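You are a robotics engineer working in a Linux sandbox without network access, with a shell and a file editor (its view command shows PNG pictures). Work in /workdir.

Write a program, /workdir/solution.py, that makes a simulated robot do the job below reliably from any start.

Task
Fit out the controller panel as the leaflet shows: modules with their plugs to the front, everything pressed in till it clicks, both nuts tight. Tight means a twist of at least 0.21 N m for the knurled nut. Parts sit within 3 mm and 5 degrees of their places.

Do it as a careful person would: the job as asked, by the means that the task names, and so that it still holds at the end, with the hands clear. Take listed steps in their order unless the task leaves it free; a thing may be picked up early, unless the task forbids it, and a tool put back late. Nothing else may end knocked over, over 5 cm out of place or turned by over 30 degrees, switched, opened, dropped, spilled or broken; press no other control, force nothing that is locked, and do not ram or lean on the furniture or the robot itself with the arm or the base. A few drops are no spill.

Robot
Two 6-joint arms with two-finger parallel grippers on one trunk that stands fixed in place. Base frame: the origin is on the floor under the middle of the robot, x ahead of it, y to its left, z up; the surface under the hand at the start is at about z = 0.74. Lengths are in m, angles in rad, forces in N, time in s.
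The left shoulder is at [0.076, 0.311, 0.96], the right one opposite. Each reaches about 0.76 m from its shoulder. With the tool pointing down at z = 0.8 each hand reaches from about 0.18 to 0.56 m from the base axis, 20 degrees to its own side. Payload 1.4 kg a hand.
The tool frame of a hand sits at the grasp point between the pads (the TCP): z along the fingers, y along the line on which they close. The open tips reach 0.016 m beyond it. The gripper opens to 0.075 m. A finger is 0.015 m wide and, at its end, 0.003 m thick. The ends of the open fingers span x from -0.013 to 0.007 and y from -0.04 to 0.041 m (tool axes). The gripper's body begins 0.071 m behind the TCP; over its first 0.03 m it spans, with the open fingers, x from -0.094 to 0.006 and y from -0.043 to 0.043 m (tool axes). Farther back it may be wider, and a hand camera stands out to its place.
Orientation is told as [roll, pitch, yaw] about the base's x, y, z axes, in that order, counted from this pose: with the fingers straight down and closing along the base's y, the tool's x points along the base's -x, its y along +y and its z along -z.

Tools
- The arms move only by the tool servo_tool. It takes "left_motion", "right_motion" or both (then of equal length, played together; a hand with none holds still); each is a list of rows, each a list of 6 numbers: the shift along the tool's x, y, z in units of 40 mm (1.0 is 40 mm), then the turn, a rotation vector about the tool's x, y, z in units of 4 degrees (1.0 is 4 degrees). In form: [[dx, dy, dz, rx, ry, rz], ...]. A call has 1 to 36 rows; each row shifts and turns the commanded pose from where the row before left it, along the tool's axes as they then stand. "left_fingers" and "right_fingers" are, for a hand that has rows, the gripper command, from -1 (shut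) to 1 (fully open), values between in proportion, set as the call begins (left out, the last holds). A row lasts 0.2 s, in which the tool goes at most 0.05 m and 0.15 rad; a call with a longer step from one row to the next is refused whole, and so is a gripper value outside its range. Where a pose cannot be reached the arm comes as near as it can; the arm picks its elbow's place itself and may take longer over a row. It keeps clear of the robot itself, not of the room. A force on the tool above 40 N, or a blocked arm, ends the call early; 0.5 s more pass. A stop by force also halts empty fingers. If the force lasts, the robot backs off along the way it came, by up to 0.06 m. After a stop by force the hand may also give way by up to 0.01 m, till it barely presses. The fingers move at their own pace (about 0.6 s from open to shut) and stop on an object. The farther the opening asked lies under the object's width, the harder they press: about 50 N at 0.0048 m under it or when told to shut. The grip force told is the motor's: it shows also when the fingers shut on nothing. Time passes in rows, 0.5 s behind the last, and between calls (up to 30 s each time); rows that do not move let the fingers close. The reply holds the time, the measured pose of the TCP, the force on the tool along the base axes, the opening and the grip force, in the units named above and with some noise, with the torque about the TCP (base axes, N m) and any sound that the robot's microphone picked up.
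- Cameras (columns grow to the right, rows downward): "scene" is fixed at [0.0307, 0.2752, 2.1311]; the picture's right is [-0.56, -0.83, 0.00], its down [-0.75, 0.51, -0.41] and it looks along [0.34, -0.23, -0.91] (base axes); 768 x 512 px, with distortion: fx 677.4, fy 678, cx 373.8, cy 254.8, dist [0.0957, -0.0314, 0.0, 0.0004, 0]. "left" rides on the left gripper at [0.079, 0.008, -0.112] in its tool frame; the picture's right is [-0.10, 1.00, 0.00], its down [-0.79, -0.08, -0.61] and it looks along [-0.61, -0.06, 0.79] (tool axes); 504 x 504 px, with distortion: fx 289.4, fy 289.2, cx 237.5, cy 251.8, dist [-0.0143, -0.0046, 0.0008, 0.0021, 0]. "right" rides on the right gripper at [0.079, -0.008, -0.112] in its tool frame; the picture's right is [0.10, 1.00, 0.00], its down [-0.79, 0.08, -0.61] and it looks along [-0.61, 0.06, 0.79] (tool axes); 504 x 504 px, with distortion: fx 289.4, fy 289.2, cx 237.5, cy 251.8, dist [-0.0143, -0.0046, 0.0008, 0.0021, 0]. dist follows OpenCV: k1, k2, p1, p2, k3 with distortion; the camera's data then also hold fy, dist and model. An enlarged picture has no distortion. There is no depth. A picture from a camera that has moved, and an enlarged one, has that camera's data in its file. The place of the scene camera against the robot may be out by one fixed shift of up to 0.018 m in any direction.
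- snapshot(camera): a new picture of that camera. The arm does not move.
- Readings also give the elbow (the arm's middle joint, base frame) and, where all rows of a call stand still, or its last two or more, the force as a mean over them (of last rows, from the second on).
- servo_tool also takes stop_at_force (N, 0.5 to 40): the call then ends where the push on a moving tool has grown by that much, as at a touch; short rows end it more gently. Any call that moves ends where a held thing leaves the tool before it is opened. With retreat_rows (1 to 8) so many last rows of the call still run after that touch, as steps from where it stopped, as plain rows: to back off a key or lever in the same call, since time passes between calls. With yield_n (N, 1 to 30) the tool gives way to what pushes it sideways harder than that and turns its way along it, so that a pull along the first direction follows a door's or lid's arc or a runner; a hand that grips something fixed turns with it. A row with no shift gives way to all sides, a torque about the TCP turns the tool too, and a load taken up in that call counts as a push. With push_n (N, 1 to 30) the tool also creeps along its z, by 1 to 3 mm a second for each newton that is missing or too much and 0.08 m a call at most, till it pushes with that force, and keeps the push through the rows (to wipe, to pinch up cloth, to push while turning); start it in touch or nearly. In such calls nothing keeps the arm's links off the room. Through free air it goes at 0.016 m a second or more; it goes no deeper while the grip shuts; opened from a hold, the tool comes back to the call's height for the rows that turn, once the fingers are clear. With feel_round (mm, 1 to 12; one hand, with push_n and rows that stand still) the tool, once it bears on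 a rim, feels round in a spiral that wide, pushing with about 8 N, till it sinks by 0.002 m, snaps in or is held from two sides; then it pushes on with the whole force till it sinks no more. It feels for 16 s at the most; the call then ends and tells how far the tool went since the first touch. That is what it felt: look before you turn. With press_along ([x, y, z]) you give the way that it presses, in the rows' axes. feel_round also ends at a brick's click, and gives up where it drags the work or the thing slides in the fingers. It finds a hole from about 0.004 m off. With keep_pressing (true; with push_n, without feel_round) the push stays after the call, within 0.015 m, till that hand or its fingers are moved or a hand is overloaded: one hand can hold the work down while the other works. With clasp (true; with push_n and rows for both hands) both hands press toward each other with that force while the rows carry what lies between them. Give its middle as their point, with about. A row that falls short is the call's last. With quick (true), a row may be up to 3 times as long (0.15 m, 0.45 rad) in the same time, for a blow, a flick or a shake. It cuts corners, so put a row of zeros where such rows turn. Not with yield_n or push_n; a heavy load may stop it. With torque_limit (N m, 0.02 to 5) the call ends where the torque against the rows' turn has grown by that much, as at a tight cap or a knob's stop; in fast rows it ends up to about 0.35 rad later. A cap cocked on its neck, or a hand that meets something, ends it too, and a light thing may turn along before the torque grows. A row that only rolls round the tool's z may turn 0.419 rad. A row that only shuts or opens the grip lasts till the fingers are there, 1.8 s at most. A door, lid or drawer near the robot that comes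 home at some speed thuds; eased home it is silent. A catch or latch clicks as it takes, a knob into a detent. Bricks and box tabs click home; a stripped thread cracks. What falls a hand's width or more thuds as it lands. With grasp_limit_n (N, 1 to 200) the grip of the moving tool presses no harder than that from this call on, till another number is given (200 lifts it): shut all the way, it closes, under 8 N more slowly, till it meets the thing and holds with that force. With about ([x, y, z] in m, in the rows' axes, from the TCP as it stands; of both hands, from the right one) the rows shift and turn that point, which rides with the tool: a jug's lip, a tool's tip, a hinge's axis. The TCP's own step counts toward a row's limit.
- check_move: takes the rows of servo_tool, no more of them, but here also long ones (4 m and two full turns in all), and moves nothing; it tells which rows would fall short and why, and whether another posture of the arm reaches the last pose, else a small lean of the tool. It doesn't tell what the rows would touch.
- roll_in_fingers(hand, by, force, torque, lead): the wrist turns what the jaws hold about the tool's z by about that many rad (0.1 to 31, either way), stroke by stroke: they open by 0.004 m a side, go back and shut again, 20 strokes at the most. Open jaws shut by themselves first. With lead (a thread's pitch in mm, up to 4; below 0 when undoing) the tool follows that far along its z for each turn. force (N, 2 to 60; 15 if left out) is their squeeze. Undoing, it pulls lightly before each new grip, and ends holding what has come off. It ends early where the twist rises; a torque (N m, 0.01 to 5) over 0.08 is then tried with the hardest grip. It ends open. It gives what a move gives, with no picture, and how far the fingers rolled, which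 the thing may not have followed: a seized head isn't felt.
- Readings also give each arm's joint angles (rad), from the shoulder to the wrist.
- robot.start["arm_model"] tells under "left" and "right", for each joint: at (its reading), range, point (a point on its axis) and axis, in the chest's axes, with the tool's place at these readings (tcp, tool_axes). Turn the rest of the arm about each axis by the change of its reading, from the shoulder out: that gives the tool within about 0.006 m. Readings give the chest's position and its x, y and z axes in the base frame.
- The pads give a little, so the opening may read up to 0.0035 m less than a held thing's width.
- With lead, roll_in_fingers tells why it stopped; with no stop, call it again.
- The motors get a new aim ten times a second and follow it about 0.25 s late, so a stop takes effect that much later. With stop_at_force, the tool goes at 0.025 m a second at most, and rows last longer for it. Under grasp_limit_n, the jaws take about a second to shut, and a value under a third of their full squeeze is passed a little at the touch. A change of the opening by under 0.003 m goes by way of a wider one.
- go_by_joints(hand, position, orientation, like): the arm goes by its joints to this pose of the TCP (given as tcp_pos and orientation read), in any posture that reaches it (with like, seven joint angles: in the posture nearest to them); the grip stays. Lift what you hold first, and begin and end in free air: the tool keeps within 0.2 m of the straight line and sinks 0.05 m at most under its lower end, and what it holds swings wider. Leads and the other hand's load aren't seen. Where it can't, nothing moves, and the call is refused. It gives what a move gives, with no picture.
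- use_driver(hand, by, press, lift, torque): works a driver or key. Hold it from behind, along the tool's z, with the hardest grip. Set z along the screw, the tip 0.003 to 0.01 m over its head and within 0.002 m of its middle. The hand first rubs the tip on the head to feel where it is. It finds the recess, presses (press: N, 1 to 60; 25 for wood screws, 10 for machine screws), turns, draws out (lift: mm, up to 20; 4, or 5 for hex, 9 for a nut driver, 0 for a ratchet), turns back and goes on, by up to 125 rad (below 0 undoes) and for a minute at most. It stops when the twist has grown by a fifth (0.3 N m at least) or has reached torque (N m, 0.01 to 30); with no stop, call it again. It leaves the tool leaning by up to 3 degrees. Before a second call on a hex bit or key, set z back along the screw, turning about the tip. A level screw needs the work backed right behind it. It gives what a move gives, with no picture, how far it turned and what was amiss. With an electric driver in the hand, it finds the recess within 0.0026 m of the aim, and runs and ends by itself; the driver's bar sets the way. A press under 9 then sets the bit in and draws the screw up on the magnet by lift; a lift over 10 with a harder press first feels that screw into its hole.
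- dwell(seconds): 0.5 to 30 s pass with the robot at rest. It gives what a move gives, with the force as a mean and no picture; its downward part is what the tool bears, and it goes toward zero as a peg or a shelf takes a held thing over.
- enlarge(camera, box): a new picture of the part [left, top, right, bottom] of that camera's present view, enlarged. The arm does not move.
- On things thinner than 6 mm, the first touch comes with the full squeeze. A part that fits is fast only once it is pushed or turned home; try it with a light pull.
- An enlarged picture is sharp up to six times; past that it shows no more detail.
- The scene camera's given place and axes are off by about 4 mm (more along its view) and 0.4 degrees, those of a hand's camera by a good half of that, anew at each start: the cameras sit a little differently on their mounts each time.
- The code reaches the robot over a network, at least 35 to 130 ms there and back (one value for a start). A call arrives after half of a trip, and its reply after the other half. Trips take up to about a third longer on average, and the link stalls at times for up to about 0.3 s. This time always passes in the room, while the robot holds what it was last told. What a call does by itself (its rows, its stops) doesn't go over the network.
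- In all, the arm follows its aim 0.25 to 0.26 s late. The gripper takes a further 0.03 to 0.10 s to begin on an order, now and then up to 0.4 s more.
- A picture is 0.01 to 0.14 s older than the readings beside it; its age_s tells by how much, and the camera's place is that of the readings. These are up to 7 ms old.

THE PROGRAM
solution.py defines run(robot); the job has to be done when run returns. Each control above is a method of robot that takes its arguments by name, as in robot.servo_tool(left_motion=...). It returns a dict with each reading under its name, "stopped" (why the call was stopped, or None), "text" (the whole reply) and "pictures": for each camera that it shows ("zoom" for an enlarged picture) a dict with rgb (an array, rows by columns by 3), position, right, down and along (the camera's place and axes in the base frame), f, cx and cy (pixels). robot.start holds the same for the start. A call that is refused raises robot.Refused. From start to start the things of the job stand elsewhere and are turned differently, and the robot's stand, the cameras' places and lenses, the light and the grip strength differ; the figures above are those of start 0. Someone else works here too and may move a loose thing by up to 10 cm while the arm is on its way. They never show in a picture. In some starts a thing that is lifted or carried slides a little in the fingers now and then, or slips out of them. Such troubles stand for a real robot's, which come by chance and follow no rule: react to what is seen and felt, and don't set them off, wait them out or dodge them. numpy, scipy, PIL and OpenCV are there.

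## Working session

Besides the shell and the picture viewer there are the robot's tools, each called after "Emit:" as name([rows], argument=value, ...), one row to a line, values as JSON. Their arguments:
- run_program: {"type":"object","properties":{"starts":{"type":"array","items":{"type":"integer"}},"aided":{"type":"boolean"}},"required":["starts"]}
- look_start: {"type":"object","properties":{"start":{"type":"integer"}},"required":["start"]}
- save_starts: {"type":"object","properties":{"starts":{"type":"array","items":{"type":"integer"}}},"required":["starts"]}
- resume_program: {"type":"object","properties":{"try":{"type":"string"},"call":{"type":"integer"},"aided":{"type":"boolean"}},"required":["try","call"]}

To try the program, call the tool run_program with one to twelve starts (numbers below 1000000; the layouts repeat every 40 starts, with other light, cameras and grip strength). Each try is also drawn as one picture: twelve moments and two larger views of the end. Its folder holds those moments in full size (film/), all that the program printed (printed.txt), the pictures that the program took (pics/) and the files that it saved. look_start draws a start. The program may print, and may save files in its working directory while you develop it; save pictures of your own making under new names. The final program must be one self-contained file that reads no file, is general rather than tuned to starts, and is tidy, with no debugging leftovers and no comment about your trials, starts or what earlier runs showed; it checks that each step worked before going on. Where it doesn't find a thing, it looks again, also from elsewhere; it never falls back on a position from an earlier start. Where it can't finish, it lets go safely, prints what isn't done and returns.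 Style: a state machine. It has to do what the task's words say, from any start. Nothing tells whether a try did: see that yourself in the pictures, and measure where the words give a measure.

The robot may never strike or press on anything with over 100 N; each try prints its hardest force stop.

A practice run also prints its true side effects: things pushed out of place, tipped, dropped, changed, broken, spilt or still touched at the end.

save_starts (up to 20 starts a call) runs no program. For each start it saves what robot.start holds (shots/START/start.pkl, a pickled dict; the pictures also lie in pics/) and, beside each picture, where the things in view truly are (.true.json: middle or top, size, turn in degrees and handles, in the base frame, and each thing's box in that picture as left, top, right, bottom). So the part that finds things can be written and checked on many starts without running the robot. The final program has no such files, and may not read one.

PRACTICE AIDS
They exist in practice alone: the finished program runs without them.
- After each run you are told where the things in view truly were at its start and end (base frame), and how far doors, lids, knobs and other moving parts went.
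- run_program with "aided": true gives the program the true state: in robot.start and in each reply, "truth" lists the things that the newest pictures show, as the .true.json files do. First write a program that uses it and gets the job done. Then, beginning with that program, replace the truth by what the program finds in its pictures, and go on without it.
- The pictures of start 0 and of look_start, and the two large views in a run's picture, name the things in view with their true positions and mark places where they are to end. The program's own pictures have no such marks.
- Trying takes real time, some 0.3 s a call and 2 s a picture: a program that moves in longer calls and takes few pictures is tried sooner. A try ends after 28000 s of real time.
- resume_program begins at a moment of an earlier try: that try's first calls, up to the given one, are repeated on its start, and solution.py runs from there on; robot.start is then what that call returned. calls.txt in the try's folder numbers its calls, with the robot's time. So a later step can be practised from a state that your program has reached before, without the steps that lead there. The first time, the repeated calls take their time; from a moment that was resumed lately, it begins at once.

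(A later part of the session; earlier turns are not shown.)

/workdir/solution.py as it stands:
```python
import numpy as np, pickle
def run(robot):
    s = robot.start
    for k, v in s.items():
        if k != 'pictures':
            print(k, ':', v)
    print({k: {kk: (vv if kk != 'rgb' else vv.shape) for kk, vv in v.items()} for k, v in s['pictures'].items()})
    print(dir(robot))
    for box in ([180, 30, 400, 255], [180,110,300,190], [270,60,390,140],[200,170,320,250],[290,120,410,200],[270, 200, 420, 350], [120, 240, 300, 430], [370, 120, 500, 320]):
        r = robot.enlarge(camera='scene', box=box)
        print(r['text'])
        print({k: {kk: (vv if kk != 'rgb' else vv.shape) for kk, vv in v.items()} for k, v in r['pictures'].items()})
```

View /workdir/v/m1.png

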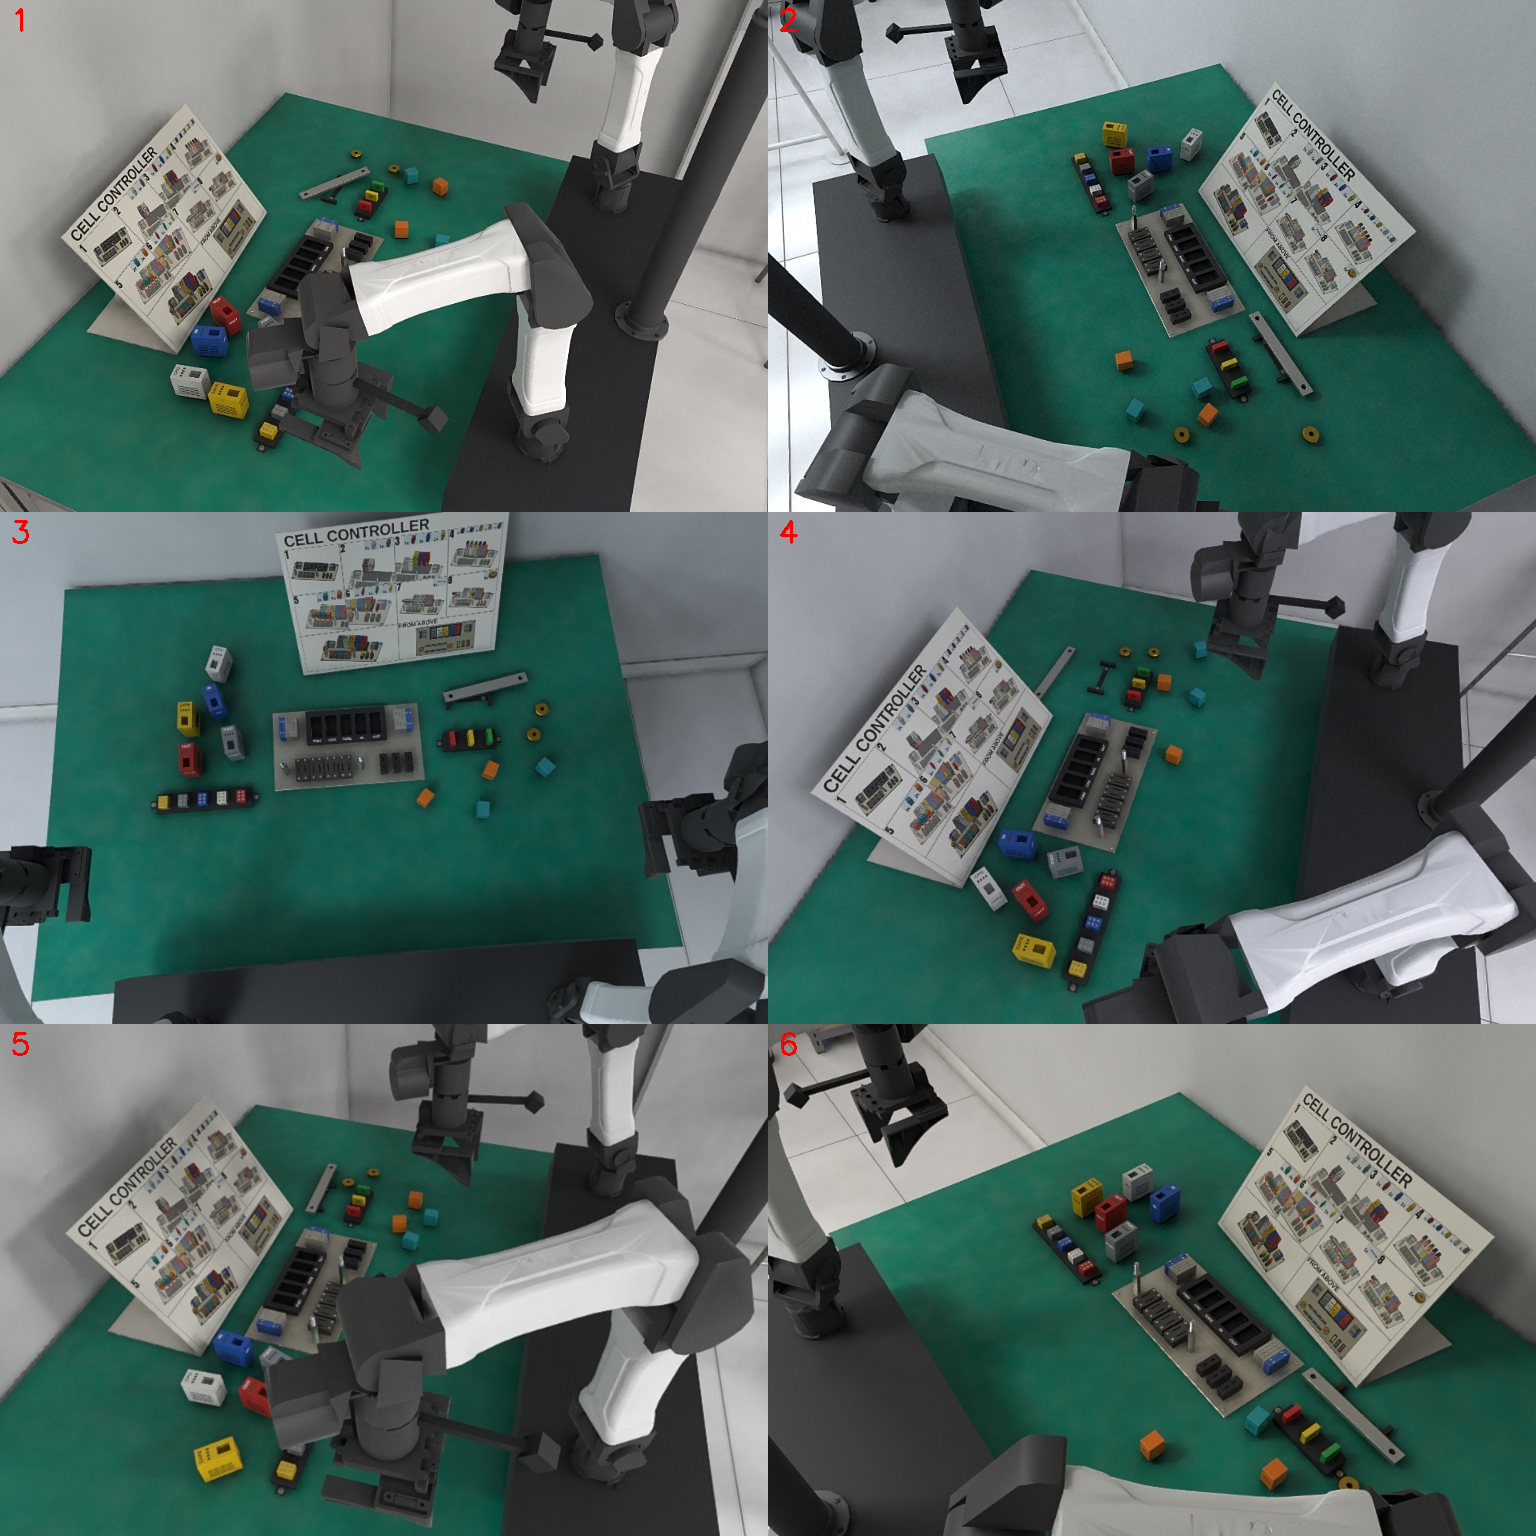

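View /workdir/v/m2.png

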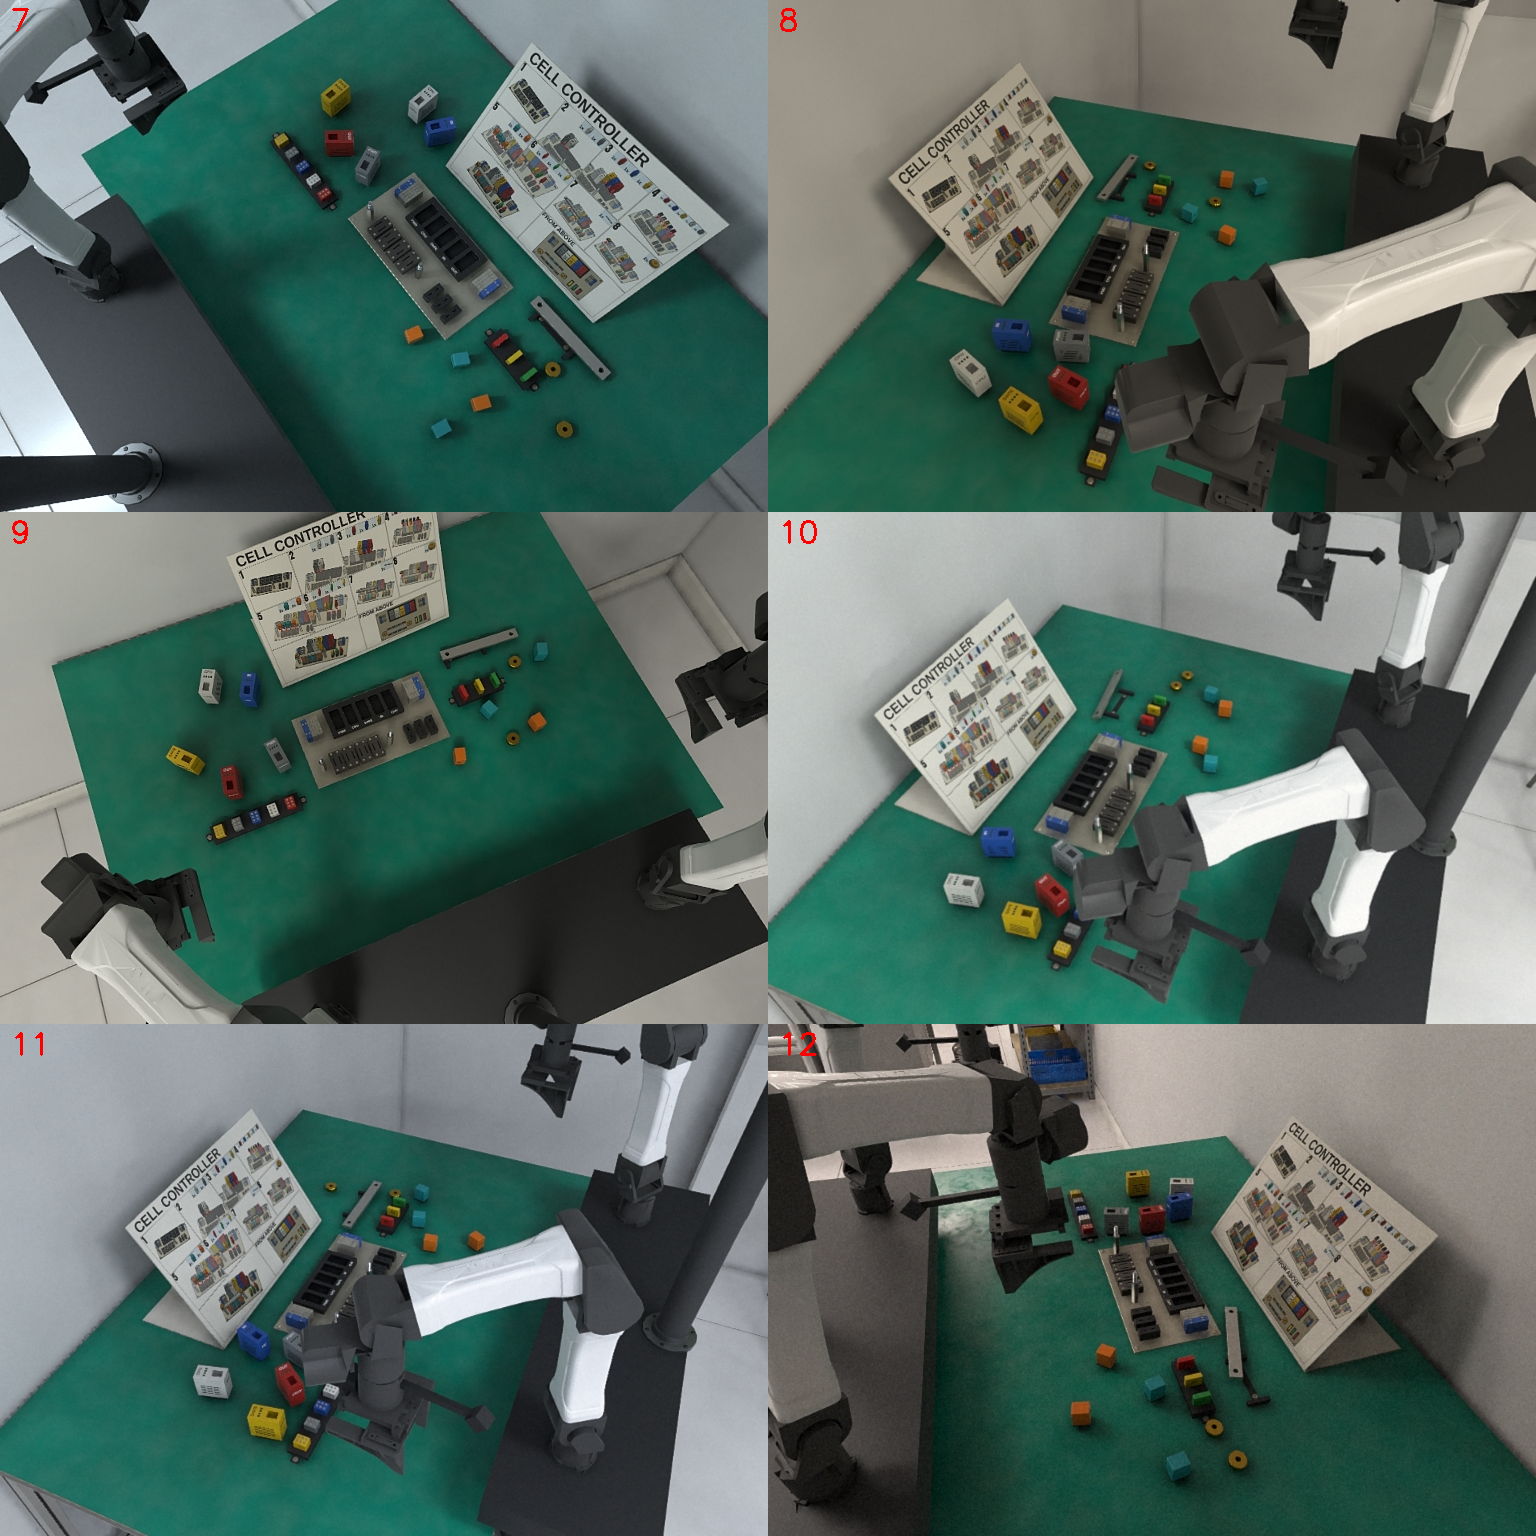

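View /workdir/v/m3.png

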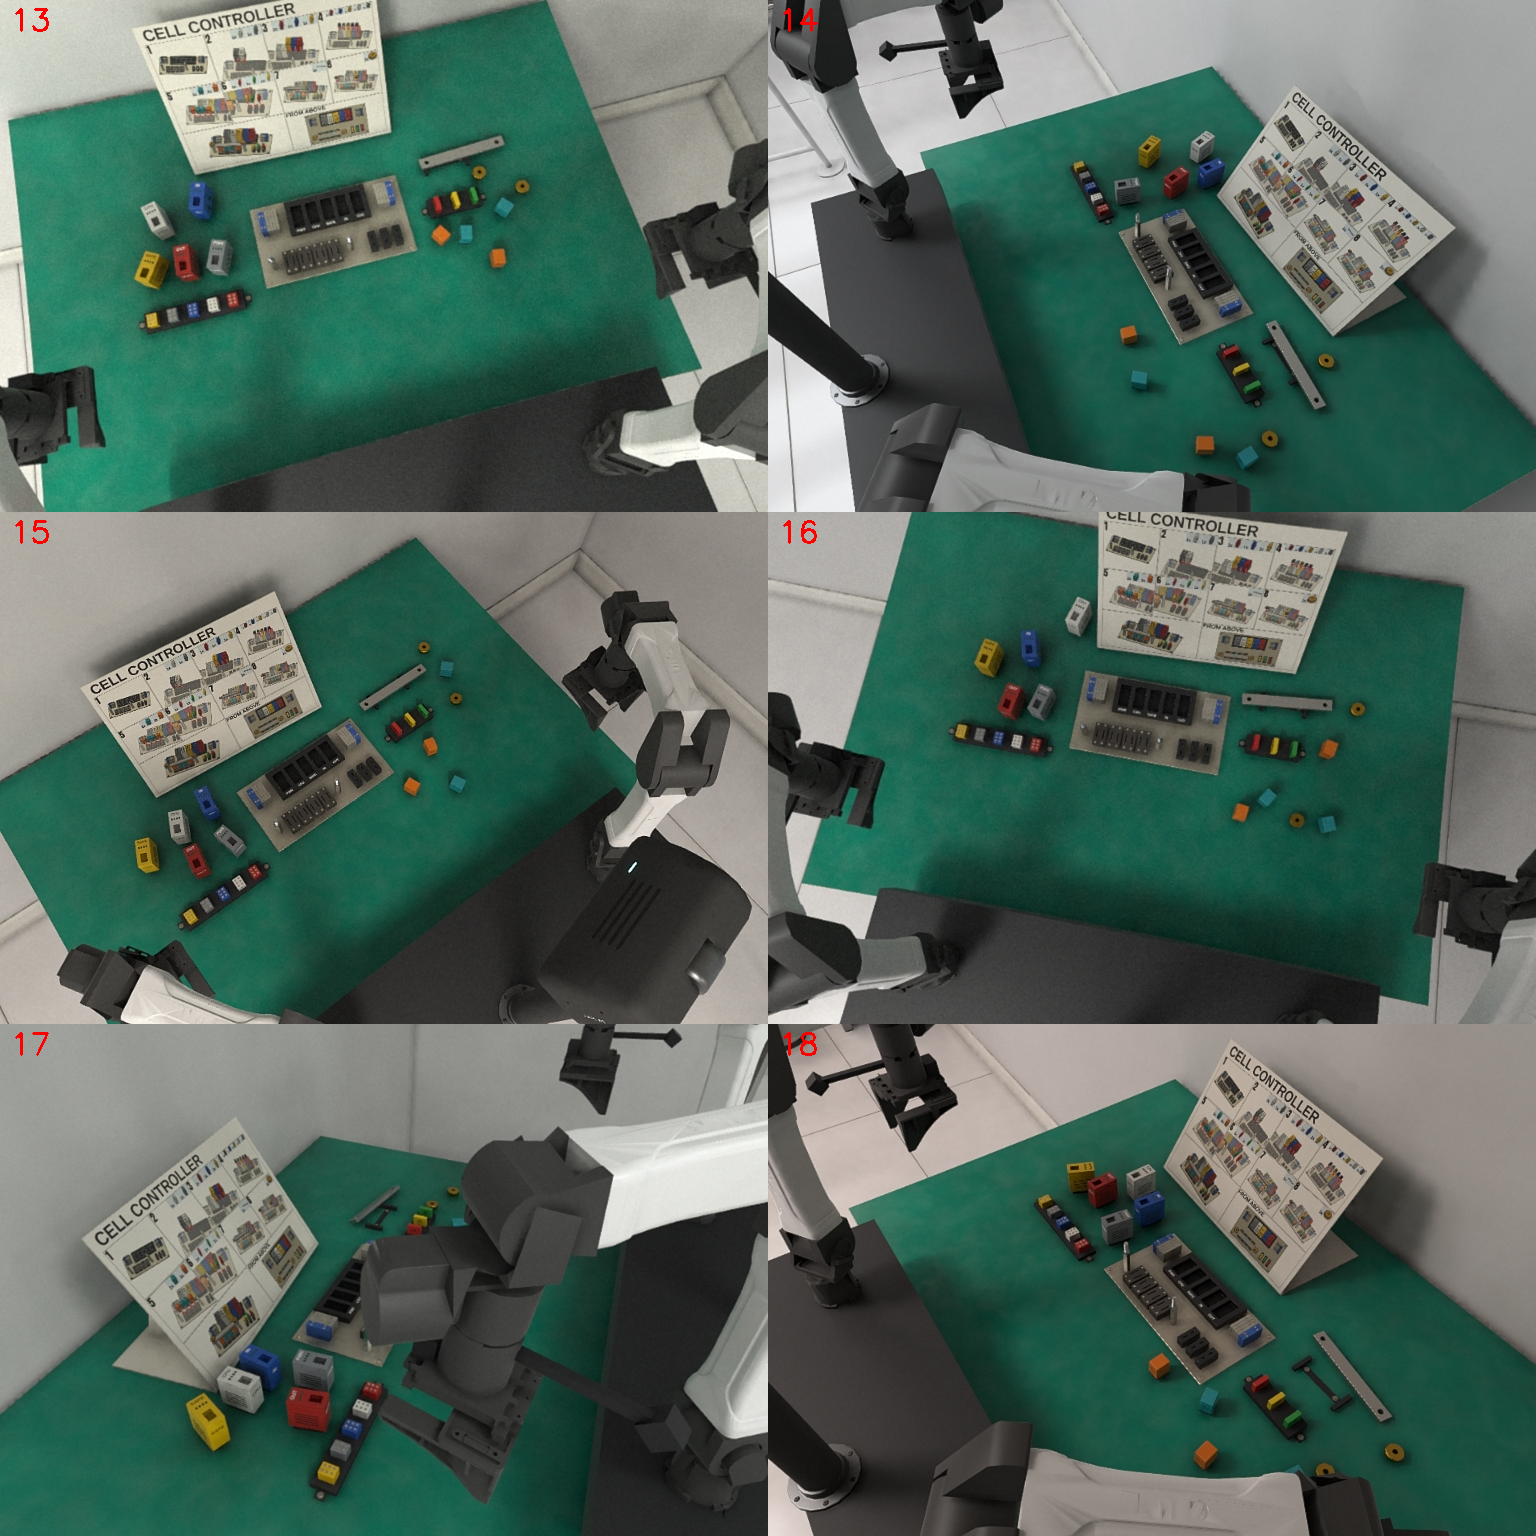

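```bash
cd /workdir; python3 - <<'EOF'
import json,collections
D=collections.defaultdict(list)
for s in range(20):
    seen={}
    for c in ('scene','left','right'):
        for t in json.load(open(f'shots/{s}/pics/000_{c}.true.json'))['things']:
            seen[(t['name'],tuple(t['centre']))]=t
    for t in seen.values(): D[t['name']].append((s,t['centre'],t['yaw'],t['size'],t['tilt']))
for n,L in D.items():
    import numpy as np
    C=np.array([l[1] for l in L]);Y=np.array([l[2] for l in L])
    print(n,len(L),C.min(0),C.max(0),Y.min(),Y.max(),set(tuple(l[3]) for l in L),set(l[4] for l in L))
for n in ('hold-down bar','blade fuse'):
    for l in D[n]: print(n,l[:3])
print(D.keys())
EOF
```

```text
hold-down bar 20 [ 0.643 -0.277  0.744] [ 0.773 -0.152  0.754] -128.0 -79.0 {(0.182, 0.022, 0.008)} {0, 33, 29, 5}
power module 20 [0.547 0.234 0.772] [0.587 0.262 0.772] -113.0 -58.0 {(0.028, 0.056, 0.064)} {0}
processor module 20 [0.645 0.216 0.772] [0.784 0.38  0.772] -123.0 -55.0 {(0.028, 0.056, 0.064)} {0}
safety module 20 [0.546 0.311 0.772] [0.694 0.425 0.772] -124.0 -47.0 {(0.028, 0.056, 0.064)} {0}
input module 20 [0.638 0.211 0.772] [0.753 0.306 0.772] -117.0 -68.0 {(0.028, 0.056, 0.064)} {0}
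output module 20 [0.539 0.22  0.772] [0.672 0.355 0.772] -127.0 -73.0 {(0.028, 0.056, 0.064)} {0}
terminal plug 96 [0.48  0.249 0.754] [0.48  0.401 0.754] -90.0 -90.0 {(0.018, 0.024, 0.022)} {0}
plug-in relay 80 [ 0.351 -0.386  0.76 ] [ 0.62  -0.053  0.76 ] -132.0 -46.0 {(0.022, 0.028, 0.04)} {0}
blade fuse 24 [ 0.565 -0.263  0.759] [ 0.565 -0.187  0.759] -90.0 -90.0 {(0.009, 0.029, 0.032)} {0}
hold-down bar (0, [0.667, -0.255, 0.754], -88.0)
hold-down bar (1, [0.671, -0.246, 0.751], -128.0)
hold-down bar (2, [0.669, -0.234, 0.754], -87.0)
hold-down bar (3, [0.678, -0.272, 0.754], -79.0)
hold-down bar (4, [0.773, -0.217, 0.744], -97.0)
hold-down bar (5, [0.667, -0.255, 0.754], -87.0)
hold-down bar (6, [0.643, -0.232, 0.754], -91.0)
hold-down bar (7, [0.673, -0.257, 0.754], -88.0)
hold-down bar (8, [0.676, -0.254, 0.754], -97.0)
hold-down bar (9, [0.663, -0.273, 0.754], -94.0)
hold-down bar (10, [0.697, -0.254, 0.749], -83.0)
hold-down bar (11, [0.647, -0.233, 0.754], -91.0)
hold-down bar (12, [0.67, -0.152, 0.751], -111.0)
hold-down bar (13, [0.667, -0.271, 0.754], -87.0)
hold-down bar (14, [0.667, -0.253, 0.754], -94.0)
hold-down bar (15, [0.66, -0.249, 0.754], -90.0)
hold-down bar (16, [0.664, -0.238, 0.754], -85.0)
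hold-down bar (17, [0.692, -0.277, 0.749], -101.0)
hold-down bar (18, [0.712, -0.25, 0.744], -99.0)
hold-down bar (19, [0.708, -0.222, 0.744], -94.0)
blade fuse (0, [0.565, -0.225, 0.759], -90.0)
blade fuse (1, [0.565, -0.225, 0.759], -90.0)
blade fuse (1, [0.565, -0.263, 0.759], -90.0)
blade fuse (1, [0.565, -0.187, 0.759], -90.0)
blade fuse (2, [0.565, -0.225, 0.759], -90.0)
blade fuse (3, [0.565, -0.225, 0.759], -90.0)
blade fuse (4, [0.565, -0.225, 0.759], -90.0)
blade fuse (5, [0.565, -0.225, 0.759], -90.0)
blade fuse (6, [0.565, -0.225, 0.759], -90.0)
blade fuse (7, [0.565, -0.225, 0.759], -90.0)
blade fuse (8, [0.565, -0.225, 0.759], -90.0)
blade fuse (8, [0.565, -0.263, 0.759], -90.0)
blade fuse (9, [0.565, -0.225, 0.759], -90.0)
blade fuse (10, [0.565, -0.225, 0.759], -90.0)
blade fuse (11, [0.565, -0.225, 0.759], -90.0)
blade fuse (11, [0.565, -0.263, 0.759], -90.0)
blade fuse (12, [0.565, -0.225, 0.759], -90.0)
blade fuse (13, [0.565, -0.225, 0.759], -90.0)
blade fuse (14, [0.565, -0.225, 0.759], -90.0)
blade fuse (15, [0.565, -0.225, 0.759], -90.0)
blade fuse (16, [0.565, -0.225, 0.759], -90.0)
blade fuse (17, [0.565, -0.225, 0.759], -90.0)
blade fuse (18, [0.565, -0.225, 0.759], -90.0)
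blade fuse (19, [0.565, -0.225, 0.759], -90.0)
dict_keys(['hold-down bar', 'power module', 'processor module', 'safety module', 'input module', 'output module', 'terminal plug', 'plug-in relay', 'blade fuse'])
```

```bash
cd /workdir; python3 - <<'EOF'
import json,numpy as np
def cam(p): 
    c=json.load(open(p)); return c
def bp(c,u,v,z):
    d=np.array(c['along'])+np.array(c['right'])*(u-c['cx'])/c['f']+np.array(c['down'])*(v-c['cy'])/c['f']
    p=np.array(c['position']); return p+d*(z-p[2])/d[2]
c=cam('runs/001_start0/pics/006_zoom.json')
for n,u,v,z in [('corner',66,275,.744),('corner',461,40,.744),('corner',607,230,.744),('corner',201,484,.744),('rack',162,219,.76),('rack',382,89,.76),('rack',439,172,.76),('rack',220,303,.76),('bay1',217,243,.76),('bay5',380,146,.76),('rel1',245,378,.76),('rel4',369,304,.76),('stud',192,374,.80),('stud',408,243,.80),('fuse',470,240,.76),('fuse',536,198,.76),('fuseY',666,48,.775),('relay',674,224,.779),('relay',709,338,.779)]:
    print(n,bp(c,u,v,z).round(4))
c=cam('runs/001_start0/pics/001_zoom.json')
for n,u,v,z in [('leaf',292,506,.74),('leaf',622,279,.74),('leafbk',184,373,.74),('top',143,256,.95),('top',527,17,.95),('top',143,256,1.0),('top',527,17,1.0)]:
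    print(n,bp(c,u,v,z).round(4))
EOF
```

```text
corner [0.6517 0.1785 0.744 ]
corner [ 0.6508 -0.1287  0.744 ]
corner [ 0.4811 -0.1291  0.744 ]
corner [0.4827 0.1793 0.744 ]
rack [0.6437 0.1088 0.76  ]
rack [ 0.6426 -0.0602  0.76  ]
rack [ 0.571  -0.0578  0.76  ]
rack [0.5729 0.1083 0.76  ]
bay1 [0.6093 0.0882 0.76  ]
bay5 [ 0.6083 -0.0362  0.76  ]
rel1 [0.521  0.1217 0.76  ]
rel4 [0.5191 0.0303 0.76  ]
stud [0.527  0.1515 0.8   ]
stud [ 0.5255 -0.0049  0.8   ]
fuse [ 0.5197 -0.0475  0.76  ]
fuse [ 0.5202 -0.0995  0.76  ]
fuseY [ 0.5558 -0.2284  0.775 ]
relay [ 0.4491 -0.1566  0.779 ]
relay [ 0.3743 -0.129   0.779 ]
leaf [0.7148 0.1466 0.74  ]
leaf [ 0.7482 -0.2718  0.74  ]
leafbk [0.9068 0.1631 0.74  ]
top [0.902  0.1532 0.95  ]
top [ 0.9381 -0.2846  0.95  ]
top [0.8651 0.1584 1.    ]
top [ 0.8997 -0.2609  1.    ]
```

```bash
cd /workdir; cat > kin.py <<'EOF'
import numpy as np, pickle
from scipy.spatial.transform import Rotation as Rot
from scipy.optimize import least_squares
R0=np.diag([-1.,1,-1])
def rpy2R(o): return Rot.from_euler('xyz',o).as_matrix()@R0
def R2rpy(R): return Rot.from_matrix(R@R0).as_euler('xyz')
IDX=[0,1,3,4,5,6]
class Arm:
    def __init__(s,m,chest=(0,0,.96)):
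        s.q0=np.array(m['at'])[IDX]; s.rng=np.array(m['range'])[IDX]
        s.P=np.array(m['point'])[IDX]+chest; s.A=np.array(m['axis'])[IDX]; s.A/=np.linalg.norm(s.A,axis=1)[:,None]
        s.t=np.array(m['tcp'])+chest; s.R=Rot.from_matrix(np.array(m['tool_axes']).T).as_matrix()
    def fk(s,q,full=False):
        R=np.eye(3);t=np.zeros(3);P=[];A=[]
        for i in range(6):
            p=R@s.P[i]+t;a=R@s.A[i];P.append(p);A.append(a)
            r=Rot.from_rotvec(a*(q[i]-s.q0[i])).as_matrix()
            R=r@R;t=r@(t-p)+p
        if full: return R@s.t+t,R@s.R,np.array(P),np.array(A)
        return R@s.t+t,R@s.R
    def jac(s,q):
        p,R,P,A=s.fk(q,True)
        return np.vstack([np.cross(A,p-P).T,A.T])
    def ik(s,p,R,q=None):
        q=s.q0.copy() if q is None else q.copy()
        for it in range(60):
            pp,RR,P,A=s.fk(q,True)
            e=np.r_[p-pp,.2*Rot.from_matrix(R@RR.T).as_rotvec()]
            if np.linalg.norm(e)<1e-5: break
            J=np.vstack([np.cross(A,pp-P).T,.2*A.T])
            d=np.linalg.solve(J.T@J+1e-4*np.eye(6),J.T@e)
            d*=min(1,.3/np.abs(d).max())
            q=np.clip(q+d,s.rng[:,0],s.rng[:,1])
        return q,np.linalg.norm(e)
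def arms(start=0):
    d=pickle.load(open(f'/workdir/shots/{start}/start.pkl','rb'))
    return {h:Arm(d['arm_model'][h]) for h in ('left','right')}
def pose(yaw,lean):
    return Rot.from_euler('z',yaw,degrees=True).as_matrix()@Rot.from_euler('y',-lean,degrees=True).as_matrix()@R0
EOF
python3 - <<'EOF'
from kin import *
A=arms()
T={'bay1':(.617,.09,.80),'bay3':(.617,.028,.80),'bay5':(.617,-.034,.80),'plug5':(.605,-.034,.82),'rel1':(.528,.123,.785),'rel4':(.528,.033,.785),'studL':(.53,.157,.80),'studR':(.53,-.003,.80),'fuse1':(.528,-.045,.775),'fuse3':(.528,-.097,.775),'modfar':(.784,.25,.79),'modmid':(.67,.3,.79),'bar':(.667,-.255,.755),'barfar':(.773,-.217,.75),'fuserack':(.565,-.225,.77),'plugrack':(.48,.3,.76)}
for n,p in T.items():
  for h in A:
    out=[]
    for yaw in (0,-45,-90,45,90):
        ok=[]
        for lean in range(-60,75,5):
            q,e=A[h].ik(np.array(p),pose(yaw,lean))
            if e<1e-3 and q[2]<2.85: ok.append(lean)
        out.append(f'{yaw}:{(ok[0],ok[-1]) if ok else None}')
    print(n,h,' '.join(out))
EOF
```

```text
bay1 left 0:(30, 70) -45:(30, 70) -90:(70, 70) 45:(55, 70) 90:None
bay1 right 0:(60, 70) -45:None -90:None 45:(50, 70) 90:None
bay3 left 0:(35, 70) -45:(35, 70) -90:(70, 70) 45:None 90:None
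bay3 right 0:(45, 70) -45:None -90:None 45:(40, 70) 90:None
bay5 left 0:(45, 70) -45:(40, 70) -90:None 45:None 90:None
bay5 right 0:(35, 70) -45:None -90:None 45:(35, 70) 90:(70, 70)
plug5 left 0:(45, 70) -45:(40, 70) -90:(65, 70) 45:None 90:None
plug5 right 0:(35, 70) -45:None -90:(-60, -55) 45:(30, 70) 90:(60, 70)
rel1 left 0:(5, 70) -45:(5, 70) -90:(-5, 70) 45:(-5, 70) 90:(-60, 25)
rel1 right 0:(45, 70) -45:None -90:None 45:(35, 70) 90:(50, 70)
rel4 left 0:(15, 70) -45:(15, 70) -90:(15, 70) 45:(20, 70) 90:(-60, 5)
rel4 right 0:(25, 70) -45:None -90:(-40, -20) 45:(25, 70) 90:(30, 70)
studL left 0:(5, 70) -45:(0, 70) -90:(-15, 70) 45:(-5, 70) 90:(-60, 30)
studL right 0:(55, 70) -45:None -90:None 45:(40, 70) 90:(55, 70)
studR left 0:(20, 70) -45:(20, 70) -90:(25, 70) 45:None 90:(-55, -5)
studR right 0:(20, 70) -45:None -90:(-55, -5) 45:(20, 70) 90:(25, 70)
fuse1 left 0:(25, 70) -45:(25, 70) -90:(30, 70) 45:None 90:None
fuse1 right 0:(10, 70) -45:(10, 70) -90:(-60, 10) 45:(15, 70) 90:(10, 70)
fuse3 left 0:(40, 70) -45:(30, 70) -90:(45, 70) 45:None 90:None
fuse3 right 0:(5, 70) -45:(0, 70) -90:(-60, 20) 45:(5, 70) 90:(0, 70)
modfar left 0:(65, 70) -45:None -90:None 45:None 90:None
modfar right 0:None -45:None -90:None 45:None 90:None
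modmid left 0:(30, 70) -45:(40, 70) -90:None 45:(40, 70) 90:None
modmid right 0:None -45:None -90:None 45:None 90:None
bar left 0:None -45:None -90:None 45:None 90:None
bar right 0:(30, 70) -45:(40, 70) -90:None 45:(35, 70) 90:None
barfar left 0:None -45:None -90:None 45:None 90:None
barfar right 0:(60, 70) -45:None -90:None 45:None 90:None
fuserack left 0:None -45:(65, 70) -90:None 45:None 90:None
fuserack right 0:(5, 70) -45:(5, 70) -90:(-55, 30) 45:(5, 70) 90:(-15, 65)
plugrack left 0:(-15, 70) -45:(-25, 70) -90:(-60, 55) 45:(-25, 70) 90:(-60, 55)
plugrack right 0:None -45:None -90:None 45:(70, 70) 90:None
```

```bash
cd /workdir
cat > lib0.py <<'EOF'
import numpy as np, pickle, time
from scipy.spatial.transform import Rotation as Rot
R0=np.diag([-1.,1,-1])
def rpy2R(o): return Rot.from_euler('xyz',o).as_matrix()@R0
def R2rpy(R): return Rot.from_matrix(R@R0).as_euler('xyz')
def pose(yaw,lean):
    return Rot.from_euler('z',yaw,degrees=True).as_matrix()@Rot.from_euler('y',-lean,degrees=True).as_matrix()@R0
LOG=[]
def brief(r,h):
    return f"t={r['t']} p={r[h+'_tcp_pos']} o={r[h+'_orientation']} F={r[h+'_wrist_force']} op={r[h+'_opening']} ff={r[h+'_finger_force']} stop={r['stopped']}"
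def rows(p0,R0_,p1,R1,step=.03,turn=.12):
    rv=Rot.from_matrix(R0_.T@R1).as_rotvec()
    n=int(max(1,np.ceil(np.linalg.norm(p1-p0)/step),np.ceil(np.linalg.norm(rv)/turn)))
    out=[];R=R0_
    for i in range(n):
        out.append(list(R.T@(p1-p0)/n/.04)+list(rv/n/np.radians(4)))
        R=R@Rot.from_rotvec(rv/n).as_matrix()
    return out
EOF
cat lib0.py > solution.py; cat >> solution.py <<'EOF'
def run(robot):
    r=robot.start
    cmd={h:(np.array(r[h+'_tcp_pos']),rpy2R(r[h+'_orientation'])) for h in ('left','right')}
    def go(h,p,R,**k):
        p=np.array(p,float)
        t0=time.time()
        r=robot.servo_tool(**{h+'_motion':rows(*cmd[h],p,R)},**k)
        cmd[h]=(p,R)
        print(h,'cmd',p,R2rpy(R).round(3),brief(r,h),round(time.time()-t0,2),list(r['pictures']))
        return r
    r=go('left',[.40,.10,.92],pose(0,10)); print(r['text']); print({k:type(v) for k,v in r.items()}, type(r['pictures']))
    t0=time.time(); r=robot.snapshot(camera='left'); print(r['text'],time.time()-t0, r.keys())
    t0=time.time(); r=robot.enlarge(camera='left',box=[150,150,350,350]); print(r['text'],time.time()-t0, r['pictures']['zoom']['rgb'].shape)
    p=np.array([.40,.10,.92])
    for i in range(6):
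        p=p+[.001,0,0]; go('left',p,pose(0,10))
    for i in range(6):
        p=p-[.001,0,0]; go('left',p,pose(0,10))
    for i in range(3):
        go('left',p,pose(0,10))
    t0=time.time(); r=robot.dwell(seconds=1); print(r['text'],time.time()-t0)
    r=robot.check_move(left_motion=[[-10,0,0,0,0,0]]); print(r)
    t0=time.time(); r=robot.go_by_joints(hand='right',position=[.4,-.2,.92],orientation=list(R2rpy(pose(0,10)))); print(r['text'],time.time()-t0)
EOF
```

```text
(no output)
```

Emit:
run_program(starts=[0])

```text
start 0: the program ran to its end; ended at 19 s after 21 calls; force stops 0; side effects: none; picture: runs/003_start0/film.png
truly, at the start (base frame, m): hold-down bar middle [0.667, -0.255, 0.754], turned -88.0 degrees; power module middle [0.552, 0.254, 0.772], turned -73.0 degrees; processor module middle [0.749, 0.301, 0.772], turned -110.0 degrees; safety module middle [0.672, 0.421, 0.772], turned -97.0 degrees; input module middle [0.653, 0.296, 0.772], turned -75.0 degrees; output module middle [0.612, 0.355, 0.772], turned -103.0 degrees; terminal plug middle [0.48, 0.363, 0.754], turned -90.0 degrees; terminal plug middle [0.48, 0.287, 0.754], turned -90.0 degrees; terminal plug middle [0.48, 0.401, 0.754], turned -90.0 degrees; terminal plug middle [0.48, 0.325, 0.754], turned -90.0 degrees; terminal plug middle [0.48, 0.249, 0.754], turned -90.0 degrees; plug-in relay middle [0.459, -0.154, 0.76], turned -67.0 degrees; plug-in relay middle [0.382, -0.127, 0.76], turned -108.0 degrees; plug-in relay middle [0.455, -0.246, 0.76], turned -84.0 degrees; plug-in relay middle [0.4, -0.228, 0.76], turned -112.0 degrees; blade fuse middle [0.565, -0.225, 0.759], turned -90.0 degrees
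truly, at the end (base frame, m): hold-down bar middle [0.667, -0.255, 0.754], turned -88.0 degrees; power module middle [0.552, 0.254, 0.772], turned -73.0 degrees; processor module middle [0.749, 0.301, 0.772], turned -110.0 degrees; safety module middle [0.672, 0.421, 0.772], turned -97.0 degrees; input module middle [0.653, 0.296, 0.772], turned -75.0 degrees; output module middle [0.612, 0.355, 0.772], turned -103.0 degrees; terminal plug middle [0.48, 0.363, 0.754], turned -90.0 degrees; terminal plug middle [0.48, 0.287, 0.754], turned -90.0 degrees; terminal plug middle [0.48, 0.401, 0.754], turned -90.0 degrees; terminal plug middle [0.48, 0.325, 0.754], turned -90.0 degrees; terminal plug middle [0.48, 0.249, 0.754], turned -90.0 degrees; plug-in relay middle [0.459, -0.154, 0.76], turned -67.0 degrees; plug-in relay middle [0.382, -0.127, 0.76], turned -108.0 degrees; plug-in relay middle [0.455, -0.246, 0.76], turned -84.0 degrees; plug-in relay middle [0.4, -0.228, 0.76], turned -112.0 degrees; blade fuse middle [0.565, -0.225, 0.759], turned -90.0 degrees
9, 0.9181] o=[0.0, -0.164, -0.002] F=[3.9, -1.1, 1.0] op=0.0749 ff=0.0 stop=None 0.79 []
left cmd [0.4  0.1  0.92] [ 0.    -0.175  0.   ] t=14.6 p=[0.3995, 0.1, 0.918] o=[0.0, -0.164, -0.003] F=[2.7, -0.8, 0.5] op=0.0749 ff=0.1 stop=None 0.75 []
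left cmd [0.4  0.1  0.92] [ 0.    -0.175  0.   ] t=15.4 p=[0.3994, 0.1, 0.918] o=[0.0, -0.164, -0.003] F=[2.0, -1.2, 1.7] op=0.0749 ff=0.0 stop=None 0.76 []
left cmd [0.4  0.1  0.92] [ 0.    -0.175  0.   ] t=16.2 p=[0.3994, 0.1, 0.918] o=[0.0, -0.164, -0.003] F=[3.4, -1.2, 0.6] op=0.0749 ff=0.1 stop=None 1.52 []
t: 17.9
left_tcp_pos: [0.3993, 0.1, 0.918]
left_orientation: [0.0, -0.164, -0.003]
left_wrist_force: [3.4, -1.6, 0.6]
left_mean force: [2.89, -1.19, 0.57]
left_wrist_torque: [-0.01, 0.05, 0.01]
left_opening: 0.0749
left_finger_force: 0.1
left_joint angles: [0.513, 0.501, 0.0, 1.424, 1.072, 1.651, 0.504]
left_elbow: [0.188, 0.2279, 1.1912]
right_tcp_pos: [0.2671, -0.4594, 0.9877]
right_orientation: [-0.014, 0.005, -0.005]
right_wrist_force: [0.0, -0.7, -0.6]
right_mean force: [0.13, 0.17, -0.09]
right_wrist_torque: [-0.01, -0.02, 0.02]
right_opening: 0.0749
right_finger_force: 0.0
right_joint angles: [-0.559, 0.094, 0.0, 1.696, 1.347, 1.585, -0.553]
right_elbow: [0.0978, -0.324, 1.2229]
chest position: [-0.0001, 0.0, 0.96]
chest axes: [[1.0, 0.0, 0.0], [0.0, 1.0, 0.0], [0.0, 0.0, 1.0]] 1.3028814792633057
{'stopped': None, 'text': 'left hand would fall short: row 1 (row 1: joint 4 at its end (1 is at the shoulder); short by 0.296 m and 0.0 rad; no clear posture reaches the last pose from here)', 'left hand would fall short': 'row 1 (row 1: joint 4 at its end (1 is at the shoulder); short by 0.296 m and 0.0 rad; no clear posture reaches the last pose from here)', 'pictures': {}}
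t: 19.4
left_tcp_pos: [0.3993, 0.1002, 0.918]
left_orientation: [0.0, -0.164, -0.002]
left_wrist_force: [3.7, -2.1, 0.7]
left_wrist_torque: [-0.01, 0.07, -0.02]
left_opening: 0.0749
left_finger_force: 0.0
left_joint angles: [0.513, 0.501, 0.0, 1.424, 1.072, 1.651, 0.504]
left_elbow: [0.1882, 0.2279, 1.192]
right_tcp_pos: [0.3979, -0.1992, 0.922]
right_orientation: [0.009, -0.174, 0.007]
right_wrist_force: [-2.1, 0.4, 0.3]
right_wrist_torque: [0.04, 0.09, 0.05]
right_opening: 0.0749
right_finger_force: 0.2
right_joint angles: [0.274, 0.326, 0.0, 1.656, 0.986, 1.609, 0.265]
right_elbow: [0.1612, -0.2711, 1.21]
chest position: [-0.0001, 0.0001, 0.96]
chest axes: [[1.0, 0.0001, 0.0], [-0.0001, 1.0, 0.0], [0.0, 0.0, 1.0]] 1.366175651550293
```

```bash
cd /workdir; cat runs/002_start0/printed.txt | cut -c1-1500; ls runs/002_start0/pics; cat runs/002_start0/calls.txt | cut -c1-200 | head -8
```

```text
cat: runs/002_start0/printed.txt: No such file or directory
ls: cannot access 'runs/002_start0/pics': No such file or directory
cat: runs/002_start0/calls.txt: No such file or directory
```

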